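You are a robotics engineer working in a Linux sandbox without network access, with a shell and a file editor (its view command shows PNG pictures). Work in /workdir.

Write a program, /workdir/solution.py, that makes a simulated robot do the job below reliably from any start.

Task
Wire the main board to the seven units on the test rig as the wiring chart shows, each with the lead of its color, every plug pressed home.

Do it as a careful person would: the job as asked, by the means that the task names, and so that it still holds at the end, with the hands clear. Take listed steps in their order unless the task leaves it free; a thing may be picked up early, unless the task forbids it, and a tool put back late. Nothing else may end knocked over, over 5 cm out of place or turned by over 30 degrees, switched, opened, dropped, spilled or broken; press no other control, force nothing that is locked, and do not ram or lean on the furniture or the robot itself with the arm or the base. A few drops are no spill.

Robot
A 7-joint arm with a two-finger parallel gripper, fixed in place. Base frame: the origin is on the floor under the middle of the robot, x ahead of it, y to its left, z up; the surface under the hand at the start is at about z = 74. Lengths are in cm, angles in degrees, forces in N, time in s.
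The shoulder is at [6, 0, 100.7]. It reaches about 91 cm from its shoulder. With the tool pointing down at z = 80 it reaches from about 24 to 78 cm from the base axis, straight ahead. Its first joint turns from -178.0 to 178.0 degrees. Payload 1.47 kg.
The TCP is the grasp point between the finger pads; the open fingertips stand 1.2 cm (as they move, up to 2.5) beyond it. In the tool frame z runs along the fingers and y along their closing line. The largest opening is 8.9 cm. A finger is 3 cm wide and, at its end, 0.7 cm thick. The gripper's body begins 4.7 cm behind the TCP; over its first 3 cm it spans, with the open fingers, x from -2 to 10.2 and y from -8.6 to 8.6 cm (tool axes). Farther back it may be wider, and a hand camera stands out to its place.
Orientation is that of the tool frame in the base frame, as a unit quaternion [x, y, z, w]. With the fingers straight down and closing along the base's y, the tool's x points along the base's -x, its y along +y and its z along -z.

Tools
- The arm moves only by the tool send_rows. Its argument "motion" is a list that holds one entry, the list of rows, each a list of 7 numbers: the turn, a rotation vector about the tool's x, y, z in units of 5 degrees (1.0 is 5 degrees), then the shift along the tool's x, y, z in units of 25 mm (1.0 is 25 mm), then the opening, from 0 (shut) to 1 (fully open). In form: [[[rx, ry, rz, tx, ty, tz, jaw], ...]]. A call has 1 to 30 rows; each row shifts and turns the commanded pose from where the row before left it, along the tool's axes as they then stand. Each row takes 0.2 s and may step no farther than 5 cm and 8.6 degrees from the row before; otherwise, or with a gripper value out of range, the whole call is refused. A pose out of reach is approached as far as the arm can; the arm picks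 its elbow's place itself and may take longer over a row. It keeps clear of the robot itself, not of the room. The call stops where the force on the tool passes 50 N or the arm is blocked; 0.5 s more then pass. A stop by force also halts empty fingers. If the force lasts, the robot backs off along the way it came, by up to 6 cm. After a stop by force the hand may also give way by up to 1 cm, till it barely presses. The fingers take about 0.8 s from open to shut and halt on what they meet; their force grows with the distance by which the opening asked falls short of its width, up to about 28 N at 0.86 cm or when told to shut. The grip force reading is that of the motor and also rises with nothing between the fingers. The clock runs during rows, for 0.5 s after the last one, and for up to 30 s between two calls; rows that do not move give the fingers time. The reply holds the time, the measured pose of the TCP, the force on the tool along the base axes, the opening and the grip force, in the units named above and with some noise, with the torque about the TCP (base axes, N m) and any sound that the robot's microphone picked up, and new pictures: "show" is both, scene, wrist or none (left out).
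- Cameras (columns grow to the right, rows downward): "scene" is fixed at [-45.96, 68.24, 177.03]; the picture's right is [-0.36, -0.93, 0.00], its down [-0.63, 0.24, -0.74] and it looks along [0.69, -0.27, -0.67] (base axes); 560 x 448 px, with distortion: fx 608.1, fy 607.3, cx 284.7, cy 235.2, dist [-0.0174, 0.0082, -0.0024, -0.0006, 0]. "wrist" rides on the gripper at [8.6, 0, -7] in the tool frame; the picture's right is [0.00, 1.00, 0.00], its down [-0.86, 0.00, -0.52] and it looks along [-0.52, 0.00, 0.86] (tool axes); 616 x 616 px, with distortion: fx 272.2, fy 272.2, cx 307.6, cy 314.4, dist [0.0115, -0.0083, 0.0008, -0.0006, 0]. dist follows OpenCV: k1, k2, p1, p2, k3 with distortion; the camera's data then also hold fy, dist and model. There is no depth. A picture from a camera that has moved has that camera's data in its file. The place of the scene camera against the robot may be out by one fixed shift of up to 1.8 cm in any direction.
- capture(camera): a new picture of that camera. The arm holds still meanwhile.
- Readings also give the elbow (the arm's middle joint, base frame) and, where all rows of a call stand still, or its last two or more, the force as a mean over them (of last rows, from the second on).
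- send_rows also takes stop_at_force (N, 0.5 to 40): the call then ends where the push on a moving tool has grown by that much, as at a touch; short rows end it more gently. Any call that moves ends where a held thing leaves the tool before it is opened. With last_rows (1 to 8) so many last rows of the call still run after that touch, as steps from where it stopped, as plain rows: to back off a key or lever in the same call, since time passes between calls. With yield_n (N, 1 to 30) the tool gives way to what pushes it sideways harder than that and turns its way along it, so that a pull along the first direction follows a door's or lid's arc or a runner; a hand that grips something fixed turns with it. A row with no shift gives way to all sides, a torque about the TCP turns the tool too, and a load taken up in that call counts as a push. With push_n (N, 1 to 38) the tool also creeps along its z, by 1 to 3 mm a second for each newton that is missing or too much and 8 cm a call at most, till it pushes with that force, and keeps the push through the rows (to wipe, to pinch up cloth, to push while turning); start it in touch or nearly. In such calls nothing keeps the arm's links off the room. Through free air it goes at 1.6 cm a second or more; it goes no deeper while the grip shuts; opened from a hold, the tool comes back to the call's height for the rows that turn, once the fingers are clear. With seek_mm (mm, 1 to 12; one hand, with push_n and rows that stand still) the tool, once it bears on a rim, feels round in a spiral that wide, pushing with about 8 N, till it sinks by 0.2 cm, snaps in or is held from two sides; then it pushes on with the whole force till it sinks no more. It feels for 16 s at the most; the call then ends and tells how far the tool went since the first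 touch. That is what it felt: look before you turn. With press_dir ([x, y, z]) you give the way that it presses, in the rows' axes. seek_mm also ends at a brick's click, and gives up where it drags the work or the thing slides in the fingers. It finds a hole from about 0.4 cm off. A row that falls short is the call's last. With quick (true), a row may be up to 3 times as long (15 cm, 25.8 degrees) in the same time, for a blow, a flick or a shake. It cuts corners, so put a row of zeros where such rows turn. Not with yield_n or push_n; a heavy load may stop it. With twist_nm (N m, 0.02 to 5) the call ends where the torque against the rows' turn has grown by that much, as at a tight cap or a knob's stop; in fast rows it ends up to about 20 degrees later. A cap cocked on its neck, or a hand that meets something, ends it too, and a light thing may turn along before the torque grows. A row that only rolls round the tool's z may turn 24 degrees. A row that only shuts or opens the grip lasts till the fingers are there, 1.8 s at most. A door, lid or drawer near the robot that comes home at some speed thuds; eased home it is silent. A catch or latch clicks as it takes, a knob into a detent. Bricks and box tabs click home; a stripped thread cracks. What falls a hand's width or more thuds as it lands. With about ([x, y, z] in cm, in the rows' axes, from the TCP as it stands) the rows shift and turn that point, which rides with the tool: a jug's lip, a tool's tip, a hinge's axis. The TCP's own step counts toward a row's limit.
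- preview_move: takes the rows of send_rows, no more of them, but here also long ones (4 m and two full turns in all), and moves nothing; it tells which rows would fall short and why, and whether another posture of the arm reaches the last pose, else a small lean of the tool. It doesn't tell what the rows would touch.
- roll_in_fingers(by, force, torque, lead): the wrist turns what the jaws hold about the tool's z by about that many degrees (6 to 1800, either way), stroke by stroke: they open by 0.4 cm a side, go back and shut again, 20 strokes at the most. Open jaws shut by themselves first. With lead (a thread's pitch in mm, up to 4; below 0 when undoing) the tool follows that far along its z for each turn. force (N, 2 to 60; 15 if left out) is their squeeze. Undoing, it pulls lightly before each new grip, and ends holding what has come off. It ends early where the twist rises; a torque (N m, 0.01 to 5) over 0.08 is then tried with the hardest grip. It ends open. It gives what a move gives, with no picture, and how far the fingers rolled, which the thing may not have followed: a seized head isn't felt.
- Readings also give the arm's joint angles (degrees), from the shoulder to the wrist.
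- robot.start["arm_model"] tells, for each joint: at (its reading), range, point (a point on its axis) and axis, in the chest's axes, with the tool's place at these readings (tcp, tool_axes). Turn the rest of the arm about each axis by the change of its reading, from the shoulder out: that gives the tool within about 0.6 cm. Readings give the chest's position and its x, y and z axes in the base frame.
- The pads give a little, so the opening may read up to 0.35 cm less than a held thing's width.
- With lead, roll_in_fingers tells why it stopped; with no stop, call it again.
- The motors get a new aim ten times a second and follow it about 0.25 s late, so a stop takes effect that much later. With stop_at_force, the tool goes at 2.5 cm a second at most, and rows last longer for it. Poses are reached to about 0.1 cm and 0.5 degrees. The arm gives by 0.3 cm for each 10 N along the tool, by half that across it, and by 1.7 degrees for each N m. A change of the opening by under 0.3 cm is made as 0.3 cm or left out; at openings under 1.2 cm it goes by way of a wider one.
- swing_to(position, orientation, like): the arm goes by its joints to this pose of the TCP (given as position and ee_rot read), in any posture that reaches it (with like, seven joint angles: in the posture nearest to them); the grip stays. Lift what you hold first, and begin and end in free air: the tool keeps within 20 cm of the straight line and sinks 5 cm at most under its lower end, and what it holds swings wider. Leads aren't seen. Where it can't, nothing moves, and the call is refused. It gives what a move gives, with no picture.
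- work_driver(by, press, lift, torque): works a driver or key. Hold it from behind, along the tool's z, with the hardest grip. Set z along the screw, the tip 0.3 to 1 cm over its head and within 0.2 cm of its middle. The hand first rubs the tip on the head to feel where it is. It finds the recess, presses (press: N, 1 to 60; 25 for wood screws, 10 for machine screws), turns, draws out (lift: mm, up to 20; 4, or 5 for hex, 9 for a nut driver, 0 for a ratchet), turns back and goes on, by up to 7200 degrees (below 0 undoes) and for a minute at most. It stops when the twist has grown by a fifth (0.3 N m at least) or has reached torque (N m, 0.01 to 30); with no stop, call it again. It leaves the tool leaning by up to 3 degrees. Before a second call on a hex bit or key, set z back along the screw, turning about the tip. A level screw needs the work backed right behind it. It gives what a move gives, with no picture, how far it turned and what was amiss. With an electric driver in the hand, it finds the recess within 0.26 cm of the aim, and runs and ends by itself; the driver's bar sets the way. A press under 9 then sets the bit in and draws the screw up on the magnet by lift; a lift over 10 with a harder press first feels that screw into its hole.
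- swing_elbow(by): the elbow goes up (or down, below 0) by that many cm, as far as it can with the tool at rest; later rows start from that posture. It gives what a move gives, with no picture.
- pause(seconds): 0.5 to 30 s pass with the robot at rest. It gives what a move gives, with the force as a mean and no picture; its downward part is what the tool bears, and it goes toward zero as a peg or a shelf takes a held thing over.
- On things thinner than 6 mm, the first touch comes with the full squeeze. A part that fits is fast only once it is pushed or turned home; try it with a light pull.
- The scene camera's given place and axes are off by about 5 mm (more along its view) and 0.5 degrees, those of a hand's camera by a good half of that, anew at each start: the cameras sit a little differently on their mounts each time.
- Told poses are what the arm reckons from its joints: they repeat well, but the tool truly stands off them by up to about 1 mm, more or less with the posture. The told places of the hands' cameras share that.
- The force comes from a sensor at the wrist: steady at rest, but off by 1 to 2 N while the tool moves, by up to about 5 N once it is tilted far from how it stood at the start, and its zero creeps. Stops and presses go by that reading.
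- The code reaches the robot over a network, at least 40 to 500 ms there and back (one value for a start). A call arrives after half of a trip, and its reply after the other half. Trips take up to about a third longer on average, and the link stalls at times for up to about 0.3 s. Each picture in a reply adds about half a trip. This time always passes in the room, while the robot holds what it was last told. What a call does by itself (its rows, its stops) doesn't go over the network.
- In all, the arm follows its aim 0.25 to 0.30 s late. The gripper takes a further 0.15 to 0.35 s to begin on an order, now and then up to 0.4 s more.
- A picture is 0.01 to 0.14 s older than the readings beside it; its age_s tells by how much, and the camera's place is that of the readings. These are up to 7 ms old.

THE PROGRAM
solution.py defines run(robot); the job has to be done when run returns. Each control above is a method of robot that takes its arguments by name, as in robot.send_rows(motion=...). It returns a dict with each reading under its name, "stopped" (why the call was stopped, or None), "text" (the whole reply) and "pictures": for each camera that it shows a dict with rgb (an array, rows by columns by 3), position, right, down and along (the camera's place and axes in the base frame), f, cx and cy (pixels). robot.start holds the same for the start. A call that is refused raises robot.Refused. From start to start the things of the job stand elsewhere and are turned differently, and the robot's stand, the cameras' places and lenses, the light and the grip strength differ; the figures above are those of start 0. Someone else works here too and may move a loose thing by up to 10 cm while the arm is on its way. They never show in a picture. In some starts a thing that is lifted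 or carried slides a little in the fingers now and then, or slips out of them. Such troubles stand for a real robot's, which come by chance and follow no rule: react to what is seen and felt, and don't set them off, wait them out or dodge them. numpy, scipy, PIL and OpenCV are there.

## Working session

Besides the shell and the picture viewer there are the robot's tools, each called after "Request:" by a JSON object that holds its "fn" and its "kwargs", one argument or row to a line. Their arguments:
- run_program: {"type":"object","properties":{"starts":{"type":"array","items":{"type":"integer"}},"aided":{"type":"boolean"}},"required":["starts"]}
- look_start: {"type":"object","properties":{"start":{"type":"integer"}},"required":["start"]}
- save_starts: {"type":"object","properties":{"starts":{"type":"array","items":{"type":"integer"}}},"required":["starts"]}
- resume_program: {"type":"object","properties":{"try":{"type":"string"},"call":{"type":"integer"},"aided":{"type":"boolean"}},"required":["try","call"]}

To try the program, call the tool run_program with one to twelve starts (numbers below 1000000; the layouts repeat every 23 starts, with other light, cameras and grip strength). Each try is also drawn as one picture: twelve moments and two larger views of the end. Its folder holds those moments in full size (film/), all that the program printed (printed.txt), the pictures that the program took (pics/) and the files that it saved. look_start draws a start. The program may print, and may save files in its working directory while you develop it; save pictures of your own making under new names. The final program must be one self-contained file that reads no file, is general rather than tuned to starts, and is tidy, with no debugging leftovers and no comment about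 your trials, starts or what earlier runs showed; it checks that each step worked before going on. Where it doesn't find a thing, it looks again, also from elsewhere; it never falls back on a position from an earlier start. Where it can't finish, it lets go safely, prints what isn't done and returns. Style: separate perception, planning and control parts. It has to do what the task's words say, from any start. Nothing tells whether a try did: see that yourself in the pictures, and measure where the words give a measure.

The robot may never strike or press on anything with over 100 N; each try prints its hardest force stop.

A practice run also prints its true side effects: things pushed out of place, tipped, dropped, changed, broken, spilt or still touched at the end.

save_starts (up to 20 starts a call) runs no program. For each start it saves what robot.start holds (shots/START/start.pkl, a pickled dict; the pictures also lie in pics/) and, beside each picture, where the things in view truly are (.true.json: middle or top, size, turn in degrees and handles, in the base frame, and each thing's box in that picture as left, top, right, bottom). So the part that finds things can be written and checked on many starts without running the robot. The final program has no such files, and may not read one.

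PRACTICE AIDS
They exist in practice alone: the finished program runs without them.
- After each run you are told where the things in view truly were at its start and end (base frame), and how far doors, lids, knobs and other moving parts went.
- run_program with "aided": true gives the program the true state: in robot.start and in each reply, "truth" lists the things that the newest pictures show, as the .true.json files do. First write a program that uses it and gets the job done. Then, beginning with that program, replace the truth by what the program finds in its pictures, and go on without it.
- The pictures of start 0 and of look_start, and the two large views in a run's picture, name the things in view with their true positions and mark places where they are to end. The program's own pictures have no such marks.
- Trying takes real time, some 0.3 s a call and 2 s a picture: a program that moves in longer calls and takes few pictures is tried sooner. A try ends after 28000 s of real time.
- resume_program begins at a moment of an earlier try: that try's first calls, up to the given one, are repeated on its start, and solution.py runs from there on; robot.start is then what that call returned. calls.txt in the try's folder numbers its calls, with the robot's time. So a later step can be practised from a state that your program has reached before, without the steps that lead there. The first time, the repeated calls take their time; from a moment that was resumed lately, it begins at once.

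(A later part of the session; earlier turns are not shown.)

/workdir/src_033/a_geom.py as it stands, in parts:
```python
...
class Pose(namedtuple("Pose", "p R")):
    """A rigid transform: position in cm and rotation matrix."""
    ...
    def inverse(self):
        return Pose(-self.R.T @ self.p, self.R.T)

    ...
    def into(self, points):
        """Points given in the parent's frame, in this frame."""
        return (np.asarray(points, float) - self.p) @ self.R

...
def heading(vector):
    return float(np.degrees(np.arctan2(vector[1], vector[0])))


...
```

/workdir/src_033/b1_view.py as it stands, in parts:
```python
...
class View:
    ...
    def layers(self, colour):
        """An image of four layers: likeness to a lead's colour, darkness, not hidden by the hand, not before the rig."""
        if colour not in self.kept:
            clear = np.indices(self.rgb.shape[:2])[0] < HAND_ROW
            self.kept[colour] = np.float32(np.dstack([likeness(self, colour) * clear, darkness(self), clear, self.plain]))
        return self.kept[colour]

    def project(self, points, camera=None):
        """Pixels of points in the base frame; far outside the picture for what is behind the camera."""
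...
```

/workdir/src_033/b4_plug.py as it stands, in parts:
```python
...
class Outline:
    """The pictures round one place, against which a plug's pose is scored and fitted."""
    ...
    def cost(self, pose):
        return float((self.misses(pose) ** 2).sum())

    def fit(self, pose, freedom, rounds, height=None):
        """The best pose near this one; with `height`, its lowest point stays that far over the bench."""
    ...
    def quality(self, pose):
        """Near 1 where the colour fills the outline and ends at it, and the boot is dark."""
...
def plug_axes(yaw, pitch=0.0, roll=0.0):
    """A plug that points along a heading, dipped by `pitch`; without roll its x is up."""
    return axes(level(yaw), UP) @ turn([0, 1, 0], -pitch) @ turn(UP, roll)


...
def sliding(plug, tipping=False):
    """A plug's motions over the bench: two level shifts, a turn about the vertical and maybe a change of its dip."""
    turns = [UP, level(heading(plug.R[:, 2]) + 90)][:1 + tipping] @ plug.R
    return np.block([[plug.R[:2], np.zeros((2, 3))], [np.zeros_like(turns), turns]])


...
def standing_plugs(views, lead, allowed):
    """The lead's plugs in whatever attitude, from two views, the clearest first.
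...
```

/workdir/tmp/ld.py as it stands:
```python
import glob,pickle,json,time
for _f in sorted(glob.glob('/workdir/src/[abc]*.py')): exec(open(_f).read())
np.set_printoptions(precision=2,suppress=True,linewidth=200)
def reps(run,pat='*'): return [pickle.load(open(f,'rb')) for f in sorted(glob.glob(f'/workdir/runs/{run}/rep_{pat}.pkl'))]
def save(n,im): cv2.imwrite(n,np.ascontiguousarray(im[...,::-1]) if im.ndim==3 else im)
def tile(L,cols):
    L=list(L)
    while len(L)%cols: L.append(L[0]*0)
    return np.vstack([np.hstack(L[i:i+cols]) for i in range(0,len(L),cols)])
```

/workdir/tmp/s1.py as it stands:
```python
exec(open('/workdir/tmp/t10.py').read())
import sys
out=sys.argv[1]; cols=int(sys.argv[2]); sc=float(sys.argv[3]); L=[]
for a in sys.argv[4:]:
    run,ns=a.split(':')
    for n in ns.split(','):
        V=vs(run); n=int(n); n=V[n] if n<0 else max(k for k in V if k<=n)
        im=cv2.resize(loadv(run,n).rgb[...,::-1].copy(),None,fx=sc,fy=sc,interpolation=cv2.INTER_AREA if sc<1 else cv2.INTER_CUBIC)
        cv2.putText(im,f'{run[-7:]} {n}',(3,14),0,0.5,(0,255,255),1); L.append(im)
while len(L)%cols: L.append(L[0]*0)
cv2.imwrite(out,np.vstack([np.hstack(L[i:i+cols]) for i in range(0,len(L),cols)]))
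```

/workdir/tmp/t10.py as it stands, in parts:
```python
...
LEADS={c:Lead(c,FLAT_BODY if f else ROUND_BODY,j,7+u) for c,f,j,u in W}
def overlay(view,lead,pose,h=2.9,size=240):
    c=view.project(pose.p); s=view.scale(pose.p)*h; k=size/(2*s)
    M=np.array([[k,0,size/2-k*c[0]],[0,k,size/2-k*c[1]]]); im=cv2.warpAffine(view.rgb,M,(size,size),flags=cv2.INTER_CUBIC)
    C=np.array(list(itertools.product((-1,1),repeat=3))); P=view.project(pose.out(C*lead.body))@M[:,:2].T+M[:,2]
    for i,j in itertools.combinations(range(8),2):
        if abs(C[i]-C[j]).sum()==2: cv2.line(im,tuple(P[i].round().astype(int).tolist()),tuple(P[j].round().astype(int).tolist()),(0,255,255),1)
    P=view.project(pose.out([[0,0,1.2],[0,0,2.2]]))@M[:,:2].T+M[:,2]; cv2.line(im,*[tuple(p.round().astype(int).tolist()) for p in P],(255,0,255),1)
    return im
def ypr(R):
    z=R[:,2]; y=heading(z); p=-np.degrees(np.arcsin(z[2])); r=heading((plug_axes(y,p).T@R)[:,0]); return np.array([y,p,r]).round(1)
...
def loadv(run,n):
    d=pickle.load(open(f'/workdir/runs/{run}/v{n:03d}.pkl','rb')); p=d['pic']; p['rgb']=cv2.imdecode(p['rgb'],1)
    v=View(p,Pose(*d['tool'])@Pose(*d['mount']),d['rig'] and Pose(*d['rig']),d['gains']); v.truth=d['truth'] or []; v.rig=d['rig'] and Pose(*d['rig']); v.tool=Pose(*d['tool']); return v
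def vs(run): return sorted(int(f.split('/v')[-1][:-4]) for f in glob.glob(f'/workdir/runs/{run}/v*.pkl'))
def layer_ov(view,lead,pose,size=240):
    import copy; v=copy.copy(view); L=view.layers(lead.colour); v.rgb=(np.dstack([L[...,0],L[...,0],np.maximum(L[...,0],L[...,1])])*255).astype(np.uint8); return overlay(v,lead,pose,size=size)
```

View /workdir/tmp/a.png

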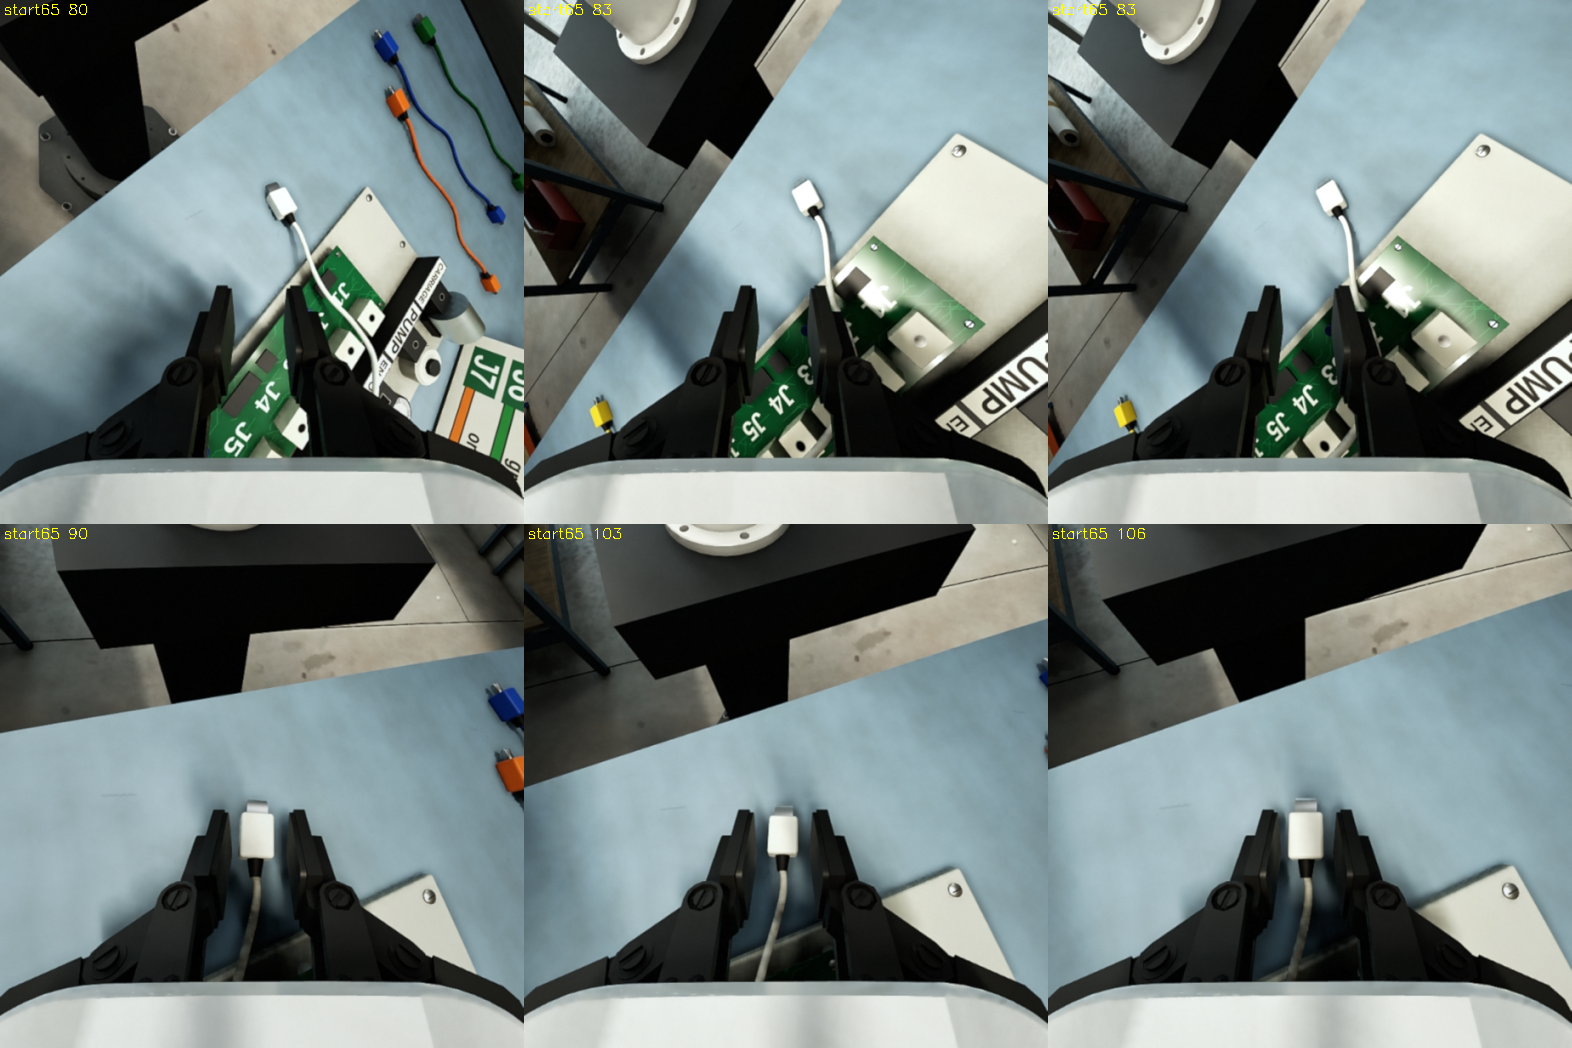

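View /workdir/tmp/b.png

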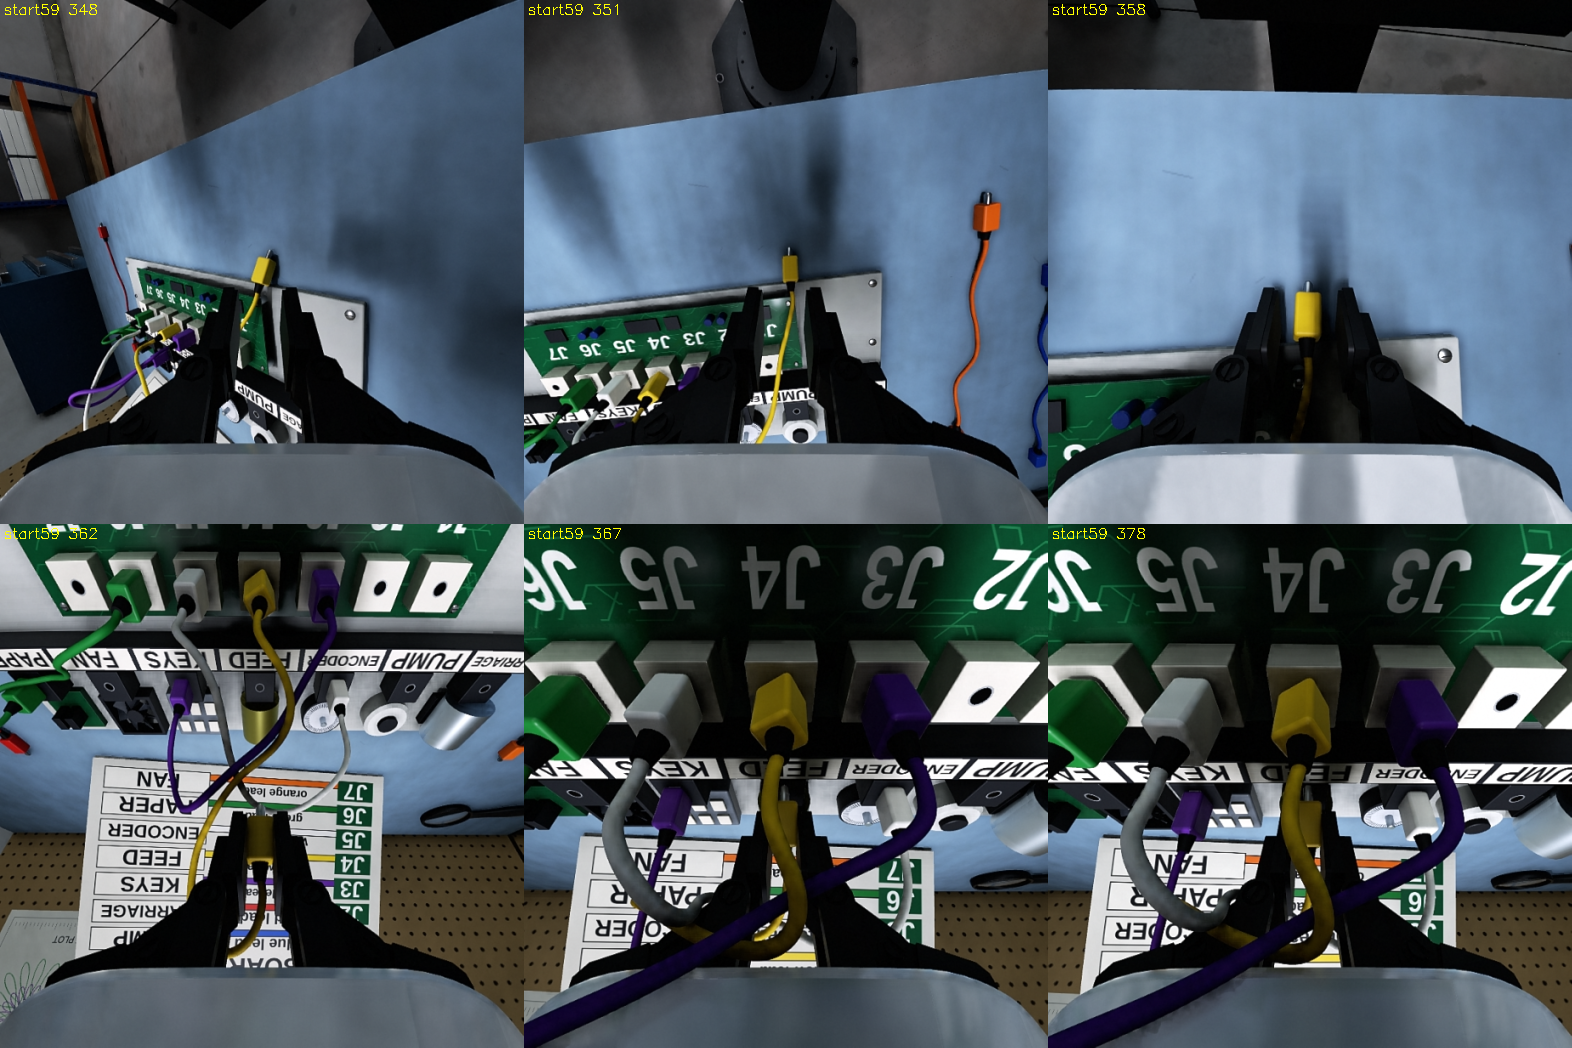

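```bash
cd /workdir; cat > tmp/t138.py <<'EOF'
exec(open('/workdir/tmp/t10.py').read())
L=[]; lead=LEADS['white']; run='034_start65'
for a,b in ((80,83),(96,99),(146,149)):
    V=vs(run); a,b=[max(k for k in V if k<=n) for n in (a,b)]
    views=[loadv(run,a),loadv(run,b)]; rig=views[0].rig
    P=standing_plugs(views,lead,lambda p,v:np.linalg.norm(rig.into(p)[:2]-[-13,-12.7])<4)[0]
    fine=Outline(views,lead,P.p,0.09); g=Pose(P.p,plug_axes(heading(P.R[:,2]),0,0)); F=fine.fit(g,sliding(g),8,0.0)
    print(rig.into(P.p),ypr(P.R),fine.cost(P),fine.quality(P),'flat',rig.into(F.p),fine.cost(F),fine.quality(F))
    for v in views: L+=[overlay(v,lead,P,size=260),layer_ov(v,lead,P,260),layer_ov(v,lead,F,260)]
save('tmp/a.png',tile(L,6))
run='034_start59'
save('tmp/b.png',np.hstack([cv2.resize(loadv(run,n).rgb[270:520,210:410],None,fx=2.5,fy=2.5,interpolation=cv2.INTER_CUBIC) for n in (362,367,378)]))
EOF
python tmp/t138.py; cat tmp/t130.py
```

```text
[-13.15 -12.65   1.18] [160.8   6.   67.6] 0.77608323097229 0.8426798608587169 flat [-13.21 -12.75   0.6 ] 2.14467191696167 0.7389192433239793
[-13.22 -12.72   1.08] [159.5   8.9  90. ] 0.7212018370628357 0.8761346080994338 flat [-13.2  -12.83   0.6 ] 2.212322473526001 0.8033537948237696
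[-13.34 -12.71   1.04] [159.    6.9  90. ] 0.9506518244743347 0.8392018248187766 flat [-13.37 -12.82   0.6 ] 1.874603033065796 0.8034248586910874
exec(open('/workdir/tmp/t10.py').read())
import sys
def crop(run,n,col,size=420,h=45):
    v=loadv(run,n); d=pickle.load(open(f'/workdir/runs/{run}/v{n:03d}.pkl','rb')); lead=LEADS[col]
    P=v.tool@Pose(*d['grip'][0]).inverse(); w=d['grip'][1]; body=lead.body.copy()
    if abs(2*body[1]-w)>0.01: body[:2]=body[1::-1]
    c=v.project(P.out([0,0,1.2])); k=size/(2*h*1.3); M=np.array([[k,0,size/2-k*c[0]],[0,k,size/2-k*c[1]]])
    im=cv2.warpAffine(v.rgb,M,(size,size),flags=cv2.INTER_CUBIC); im=(255*(im/255.)**0.65).astype(np.uint8)
    f=lambda X:(v.project(X)@M[:,:2].T+M[:,2]).round().astype(int)
    for p in f(P.out([[body[0],y*body[1],z*1.2] for y in(-1,1) for z in(-1,1)]+[[0,0,2.1]])): cv2.drawMarker(im,tuple(p.tolist()),(0,255,255),0,9,1)
    for p in f(v.rig.out(SOCKETS)): cv2.drawMarker(im,tuple(p.tolist()),(255,0,255),0,9,1)
    cv2.putText(im,f'{run[-7:]} {n}',(3,14),0,0.5,(255,255,0),1); return im
if __name__=='__main__':
    L=[]
    for a in sys.argv[3:]:
        run,col,ns=a.split(':'); V=vs(run)
        for n in ns.split(','): L.append(crop(run,max(k for k in V if k<=int(n)),col))
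    save(sys.argv[1],tile(L,int(sys.argv[2])))
```

View /workdir/tmp/a.png

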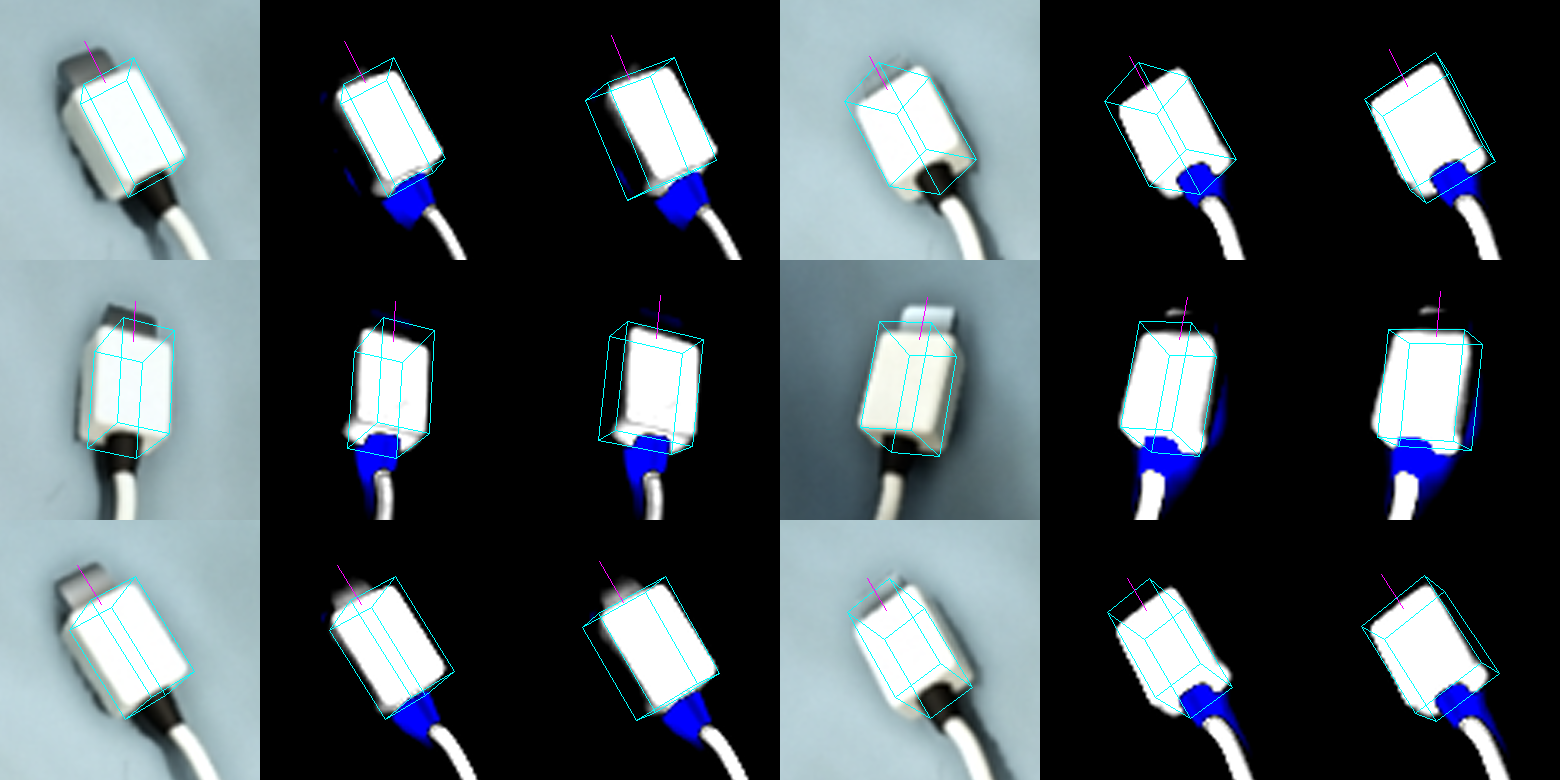

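View /workdir/tmp/b.png

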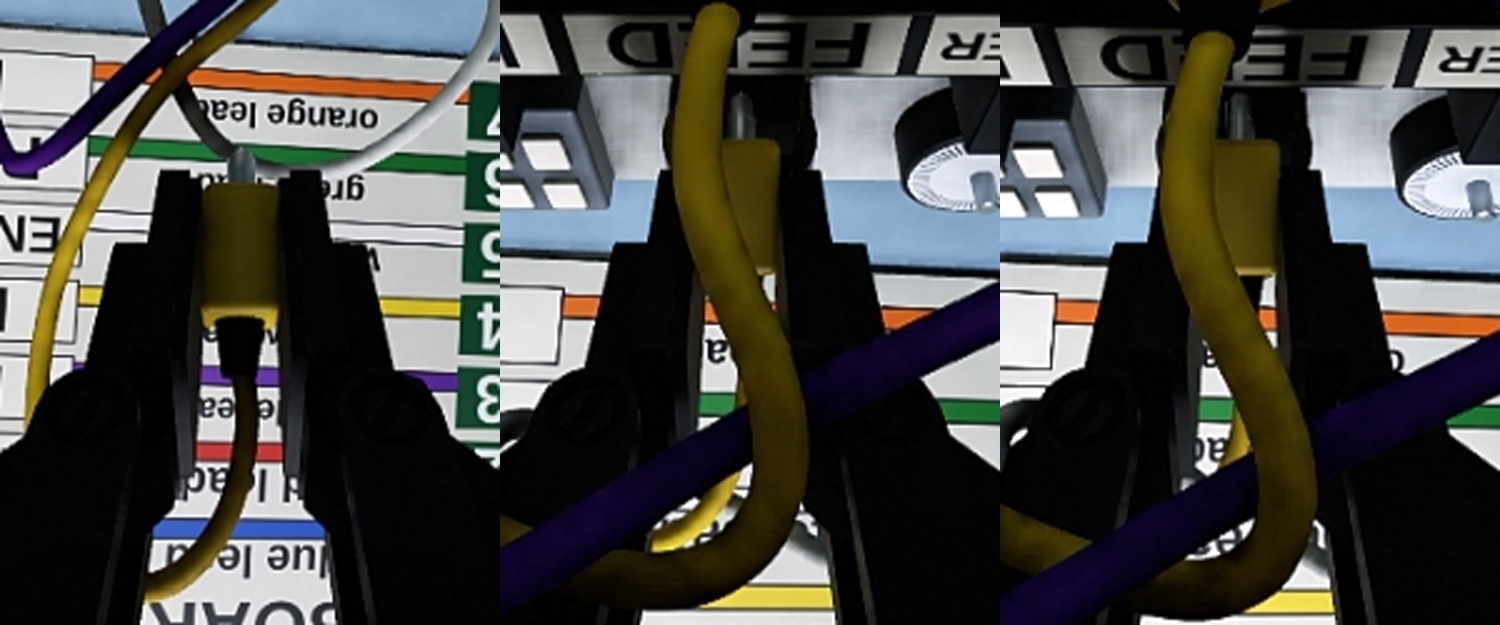

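```bash
cd /workdir; python tmp/s1.py tmp/a.png 3 0.85 034_start59:612,615,619,622,656,733; python - <<'EOF'
exec(open('/workdir/tmp/t10.py').read())
for n in (622,638,656,673,733):
    v=loadv('034_start59',n); T=v.rig.inverse()@v.tool; print(n,T.p,T.R[:,2],T.R[:,1], 'tips',T.out([[x,y*2.2,2.45] for x in(-1.5,1.5) for y in (-1,1)]).round(2).tolist())
EOF
```

```text
622 [-14.2   -6.8    4.05] [ 0.14 -0.79 -0.6 ] [-0.98 -0.19  0.02] tips [[-11.88, -7.44, 1.35], [-16.2, -8.26, 1.41], [-11.51, -9.2, 3.75], [-15.83, -10.02, 3.82]]
638 [-14.06  -6.81   4.02] [ 0.13 -0.8  -0.58] [-0.98 -0.18  0.03] tips [[-11.77, -7.52, 1.31], [-16.1, -8.32, 1.45], [-11.39, -9.23, 3.75], [-15.71, -10.03, 3.88]]
656 [-14.22  -6.75   3.98] [ 0.14 -0.8  -0.59] [-0.98 -0.18  0.  ] tips [[-11.88, -7.44, 1.32], [-16.21, -8.22, 1.34], [-11.55, -9.18, 3.75], [-15.89, -9.96, 3.77]]
673 [-14.13  -6.79   3.94] [ 0.14 -0.81 -0.57] [-0.98 -0.18  0.01] tips [[-11.79, -7.53, 1.28], [-16.12, -8.31, 1.33], [-11.46, -9.22, 3.73], [-15.79, -10.0, 3.78]]
733 [-14.1   -6.78   3.96] [ 0.13 -0.81 -0.57] [-0.98 -0.19  0.03] tips [[-11.82, -7.51, 1.25], [-16.14, -8.33, 1.4], [-11.41, -9.19, 3.71], [-15.73, -10.01, 3.86]]
```

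View /workdir/tmp/a.png

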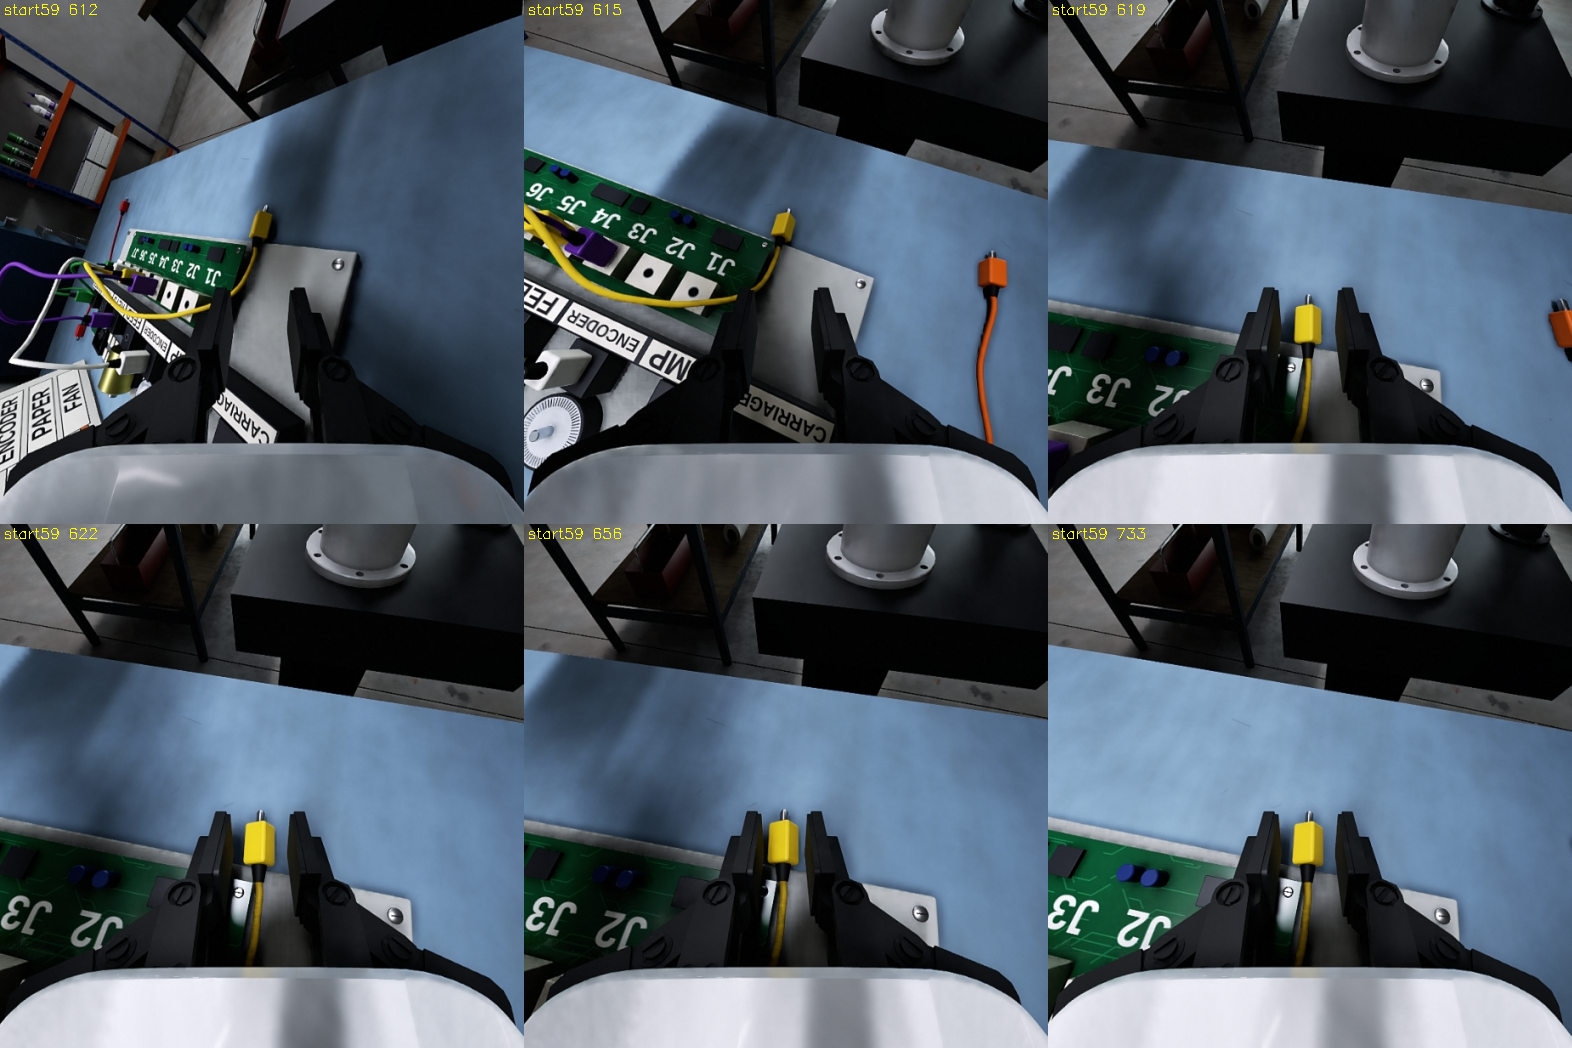

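```bash
cd /workdir; cat > tmp/t139.py <<'EOF'
exec(open('/workdir/tmp/t10.py').read())
import copy
lead=LEADS['white']; L=[]
for run,ns in (('034_start65',(80,83,96,99,146,149,280,283)),):
  for n in ns:
    v=loadv(run,n); p=v.rig.out([-13.2,-12.8,0.6] if n<200 else [-13.1,-18.3,.6]); P=Pose(p,v.rig.R@plug_axes(-110 if n<200 else 178))
    c=v.project(p).round().astype(int); sl=np.s_[c[1]-36:c[1]+36,c[0]-36:c[0]+36]
    rgb=cv2.cvtColor(v.hsv,cv2.COLOR_HSV2RGB)[sl]+0.01; w=np.log(rgb[...,2]/rgb[...,0]); g=np.log(rgb[...,2]/rgb[...,1])
    print(n,v.rgb[c[1]-33,c[0]-33],np.median(w),np.median(g), np.median(v.hsv[sl],axis=(0,1)))
    ims=[v.rgb[sl],np.dstack([v.layers('white')[sl][...,0]*255]*3),np.dstack([(1-w/np.median(w))*255]*3),np.dstack([(1-g/np.median(g))*128]*3)]
    L+=[cv2.resize(np.clip(i,0,255).astype(np.uint8),None,fx=2.6,fy=2.6,interpolation=cv2.INTER_NEAREST) for i in ims]
save('tmp/a.png',tile(L,8))
v=loadv('034_start65',80); c=v.project(v.rig.out([-13.2,-12.8,0.6])).round().astype(int); print(np.c_[v.rgb[c[1],c[0]-22:c[0]+20],v.hsv[c[1],c[0]-22:c[0]+20]][::2])
EOF
python tmp/t139.py
```

```text
80 [167 191 196] 0.32225063 0.1279553 [205.76   0.28   0.85]
83 [177 201 209] 0.31955343 0.1288651 [206.18   0.28   0.89]
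96 [171 194 201] 0.31664392 0.12885597 [205.93   0.27   0.84]
99 [ 98 122 134] 0.40783483 0.15201846 [205.47   0.34   0.57]
146 [174 199 206] 0.31439847 0.126459 [205.99   0.27   0.89]
149 [174 200 208] 0.3163122 0.12887043 [206.4    0.27   0.89]
280 [157 181 187] 0.3196234 0.12690139 [205.65   0.28   0.81]
283 [130 156 163] 0.36442244 0.13682412 [205.04   0.31   0.71]
[[166.   189.   195.   206.53   0.28   0.85]
 [156.   181.   186.   205.38   0.29   0.81]
 [145.   169.   175.   205.71   0.3    0.75]
 [107.   128.   132.   203.85   0.31   0.59]
 [121.   137.   135.   201.02   0.24   0.59]
 [145.   158.   151.   197.88   0.19   0.66]
 [159.   172.   164.   198.     0.17   0.71]
 [171.   181.   173.   200.86   0.16   0.77]
 [234.   241.   234.   201.63   0.12   0.97]
 [251.   255.   254.   181.68   0.04   1.  ]
 [249.   254.   254.   183.52   0.05   1.  ]
 [250.   255.   254.   180.03   0.04   1.  ]
 [251.   255.   255.   180.78   0.03   1.  ]
 [251.   255.   255.   180.01   0.03   1.  ]
 [251.   255.   255.   180.     0.03   1.  ]
 [251.   255.   255.   180.     0.03   1.  ]
 [251.   255.   255.   180.02   0.03   1.  ]
 [251.   255.   255.   180.     0.03   1.  ]
 [251.   255.   255.   180.74   0.04   1.  ]
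 [234.   245.   245.   200.03   0.13   0.98]
 [155.   175.   178.   206.12   0.25   0.8 ]]
```

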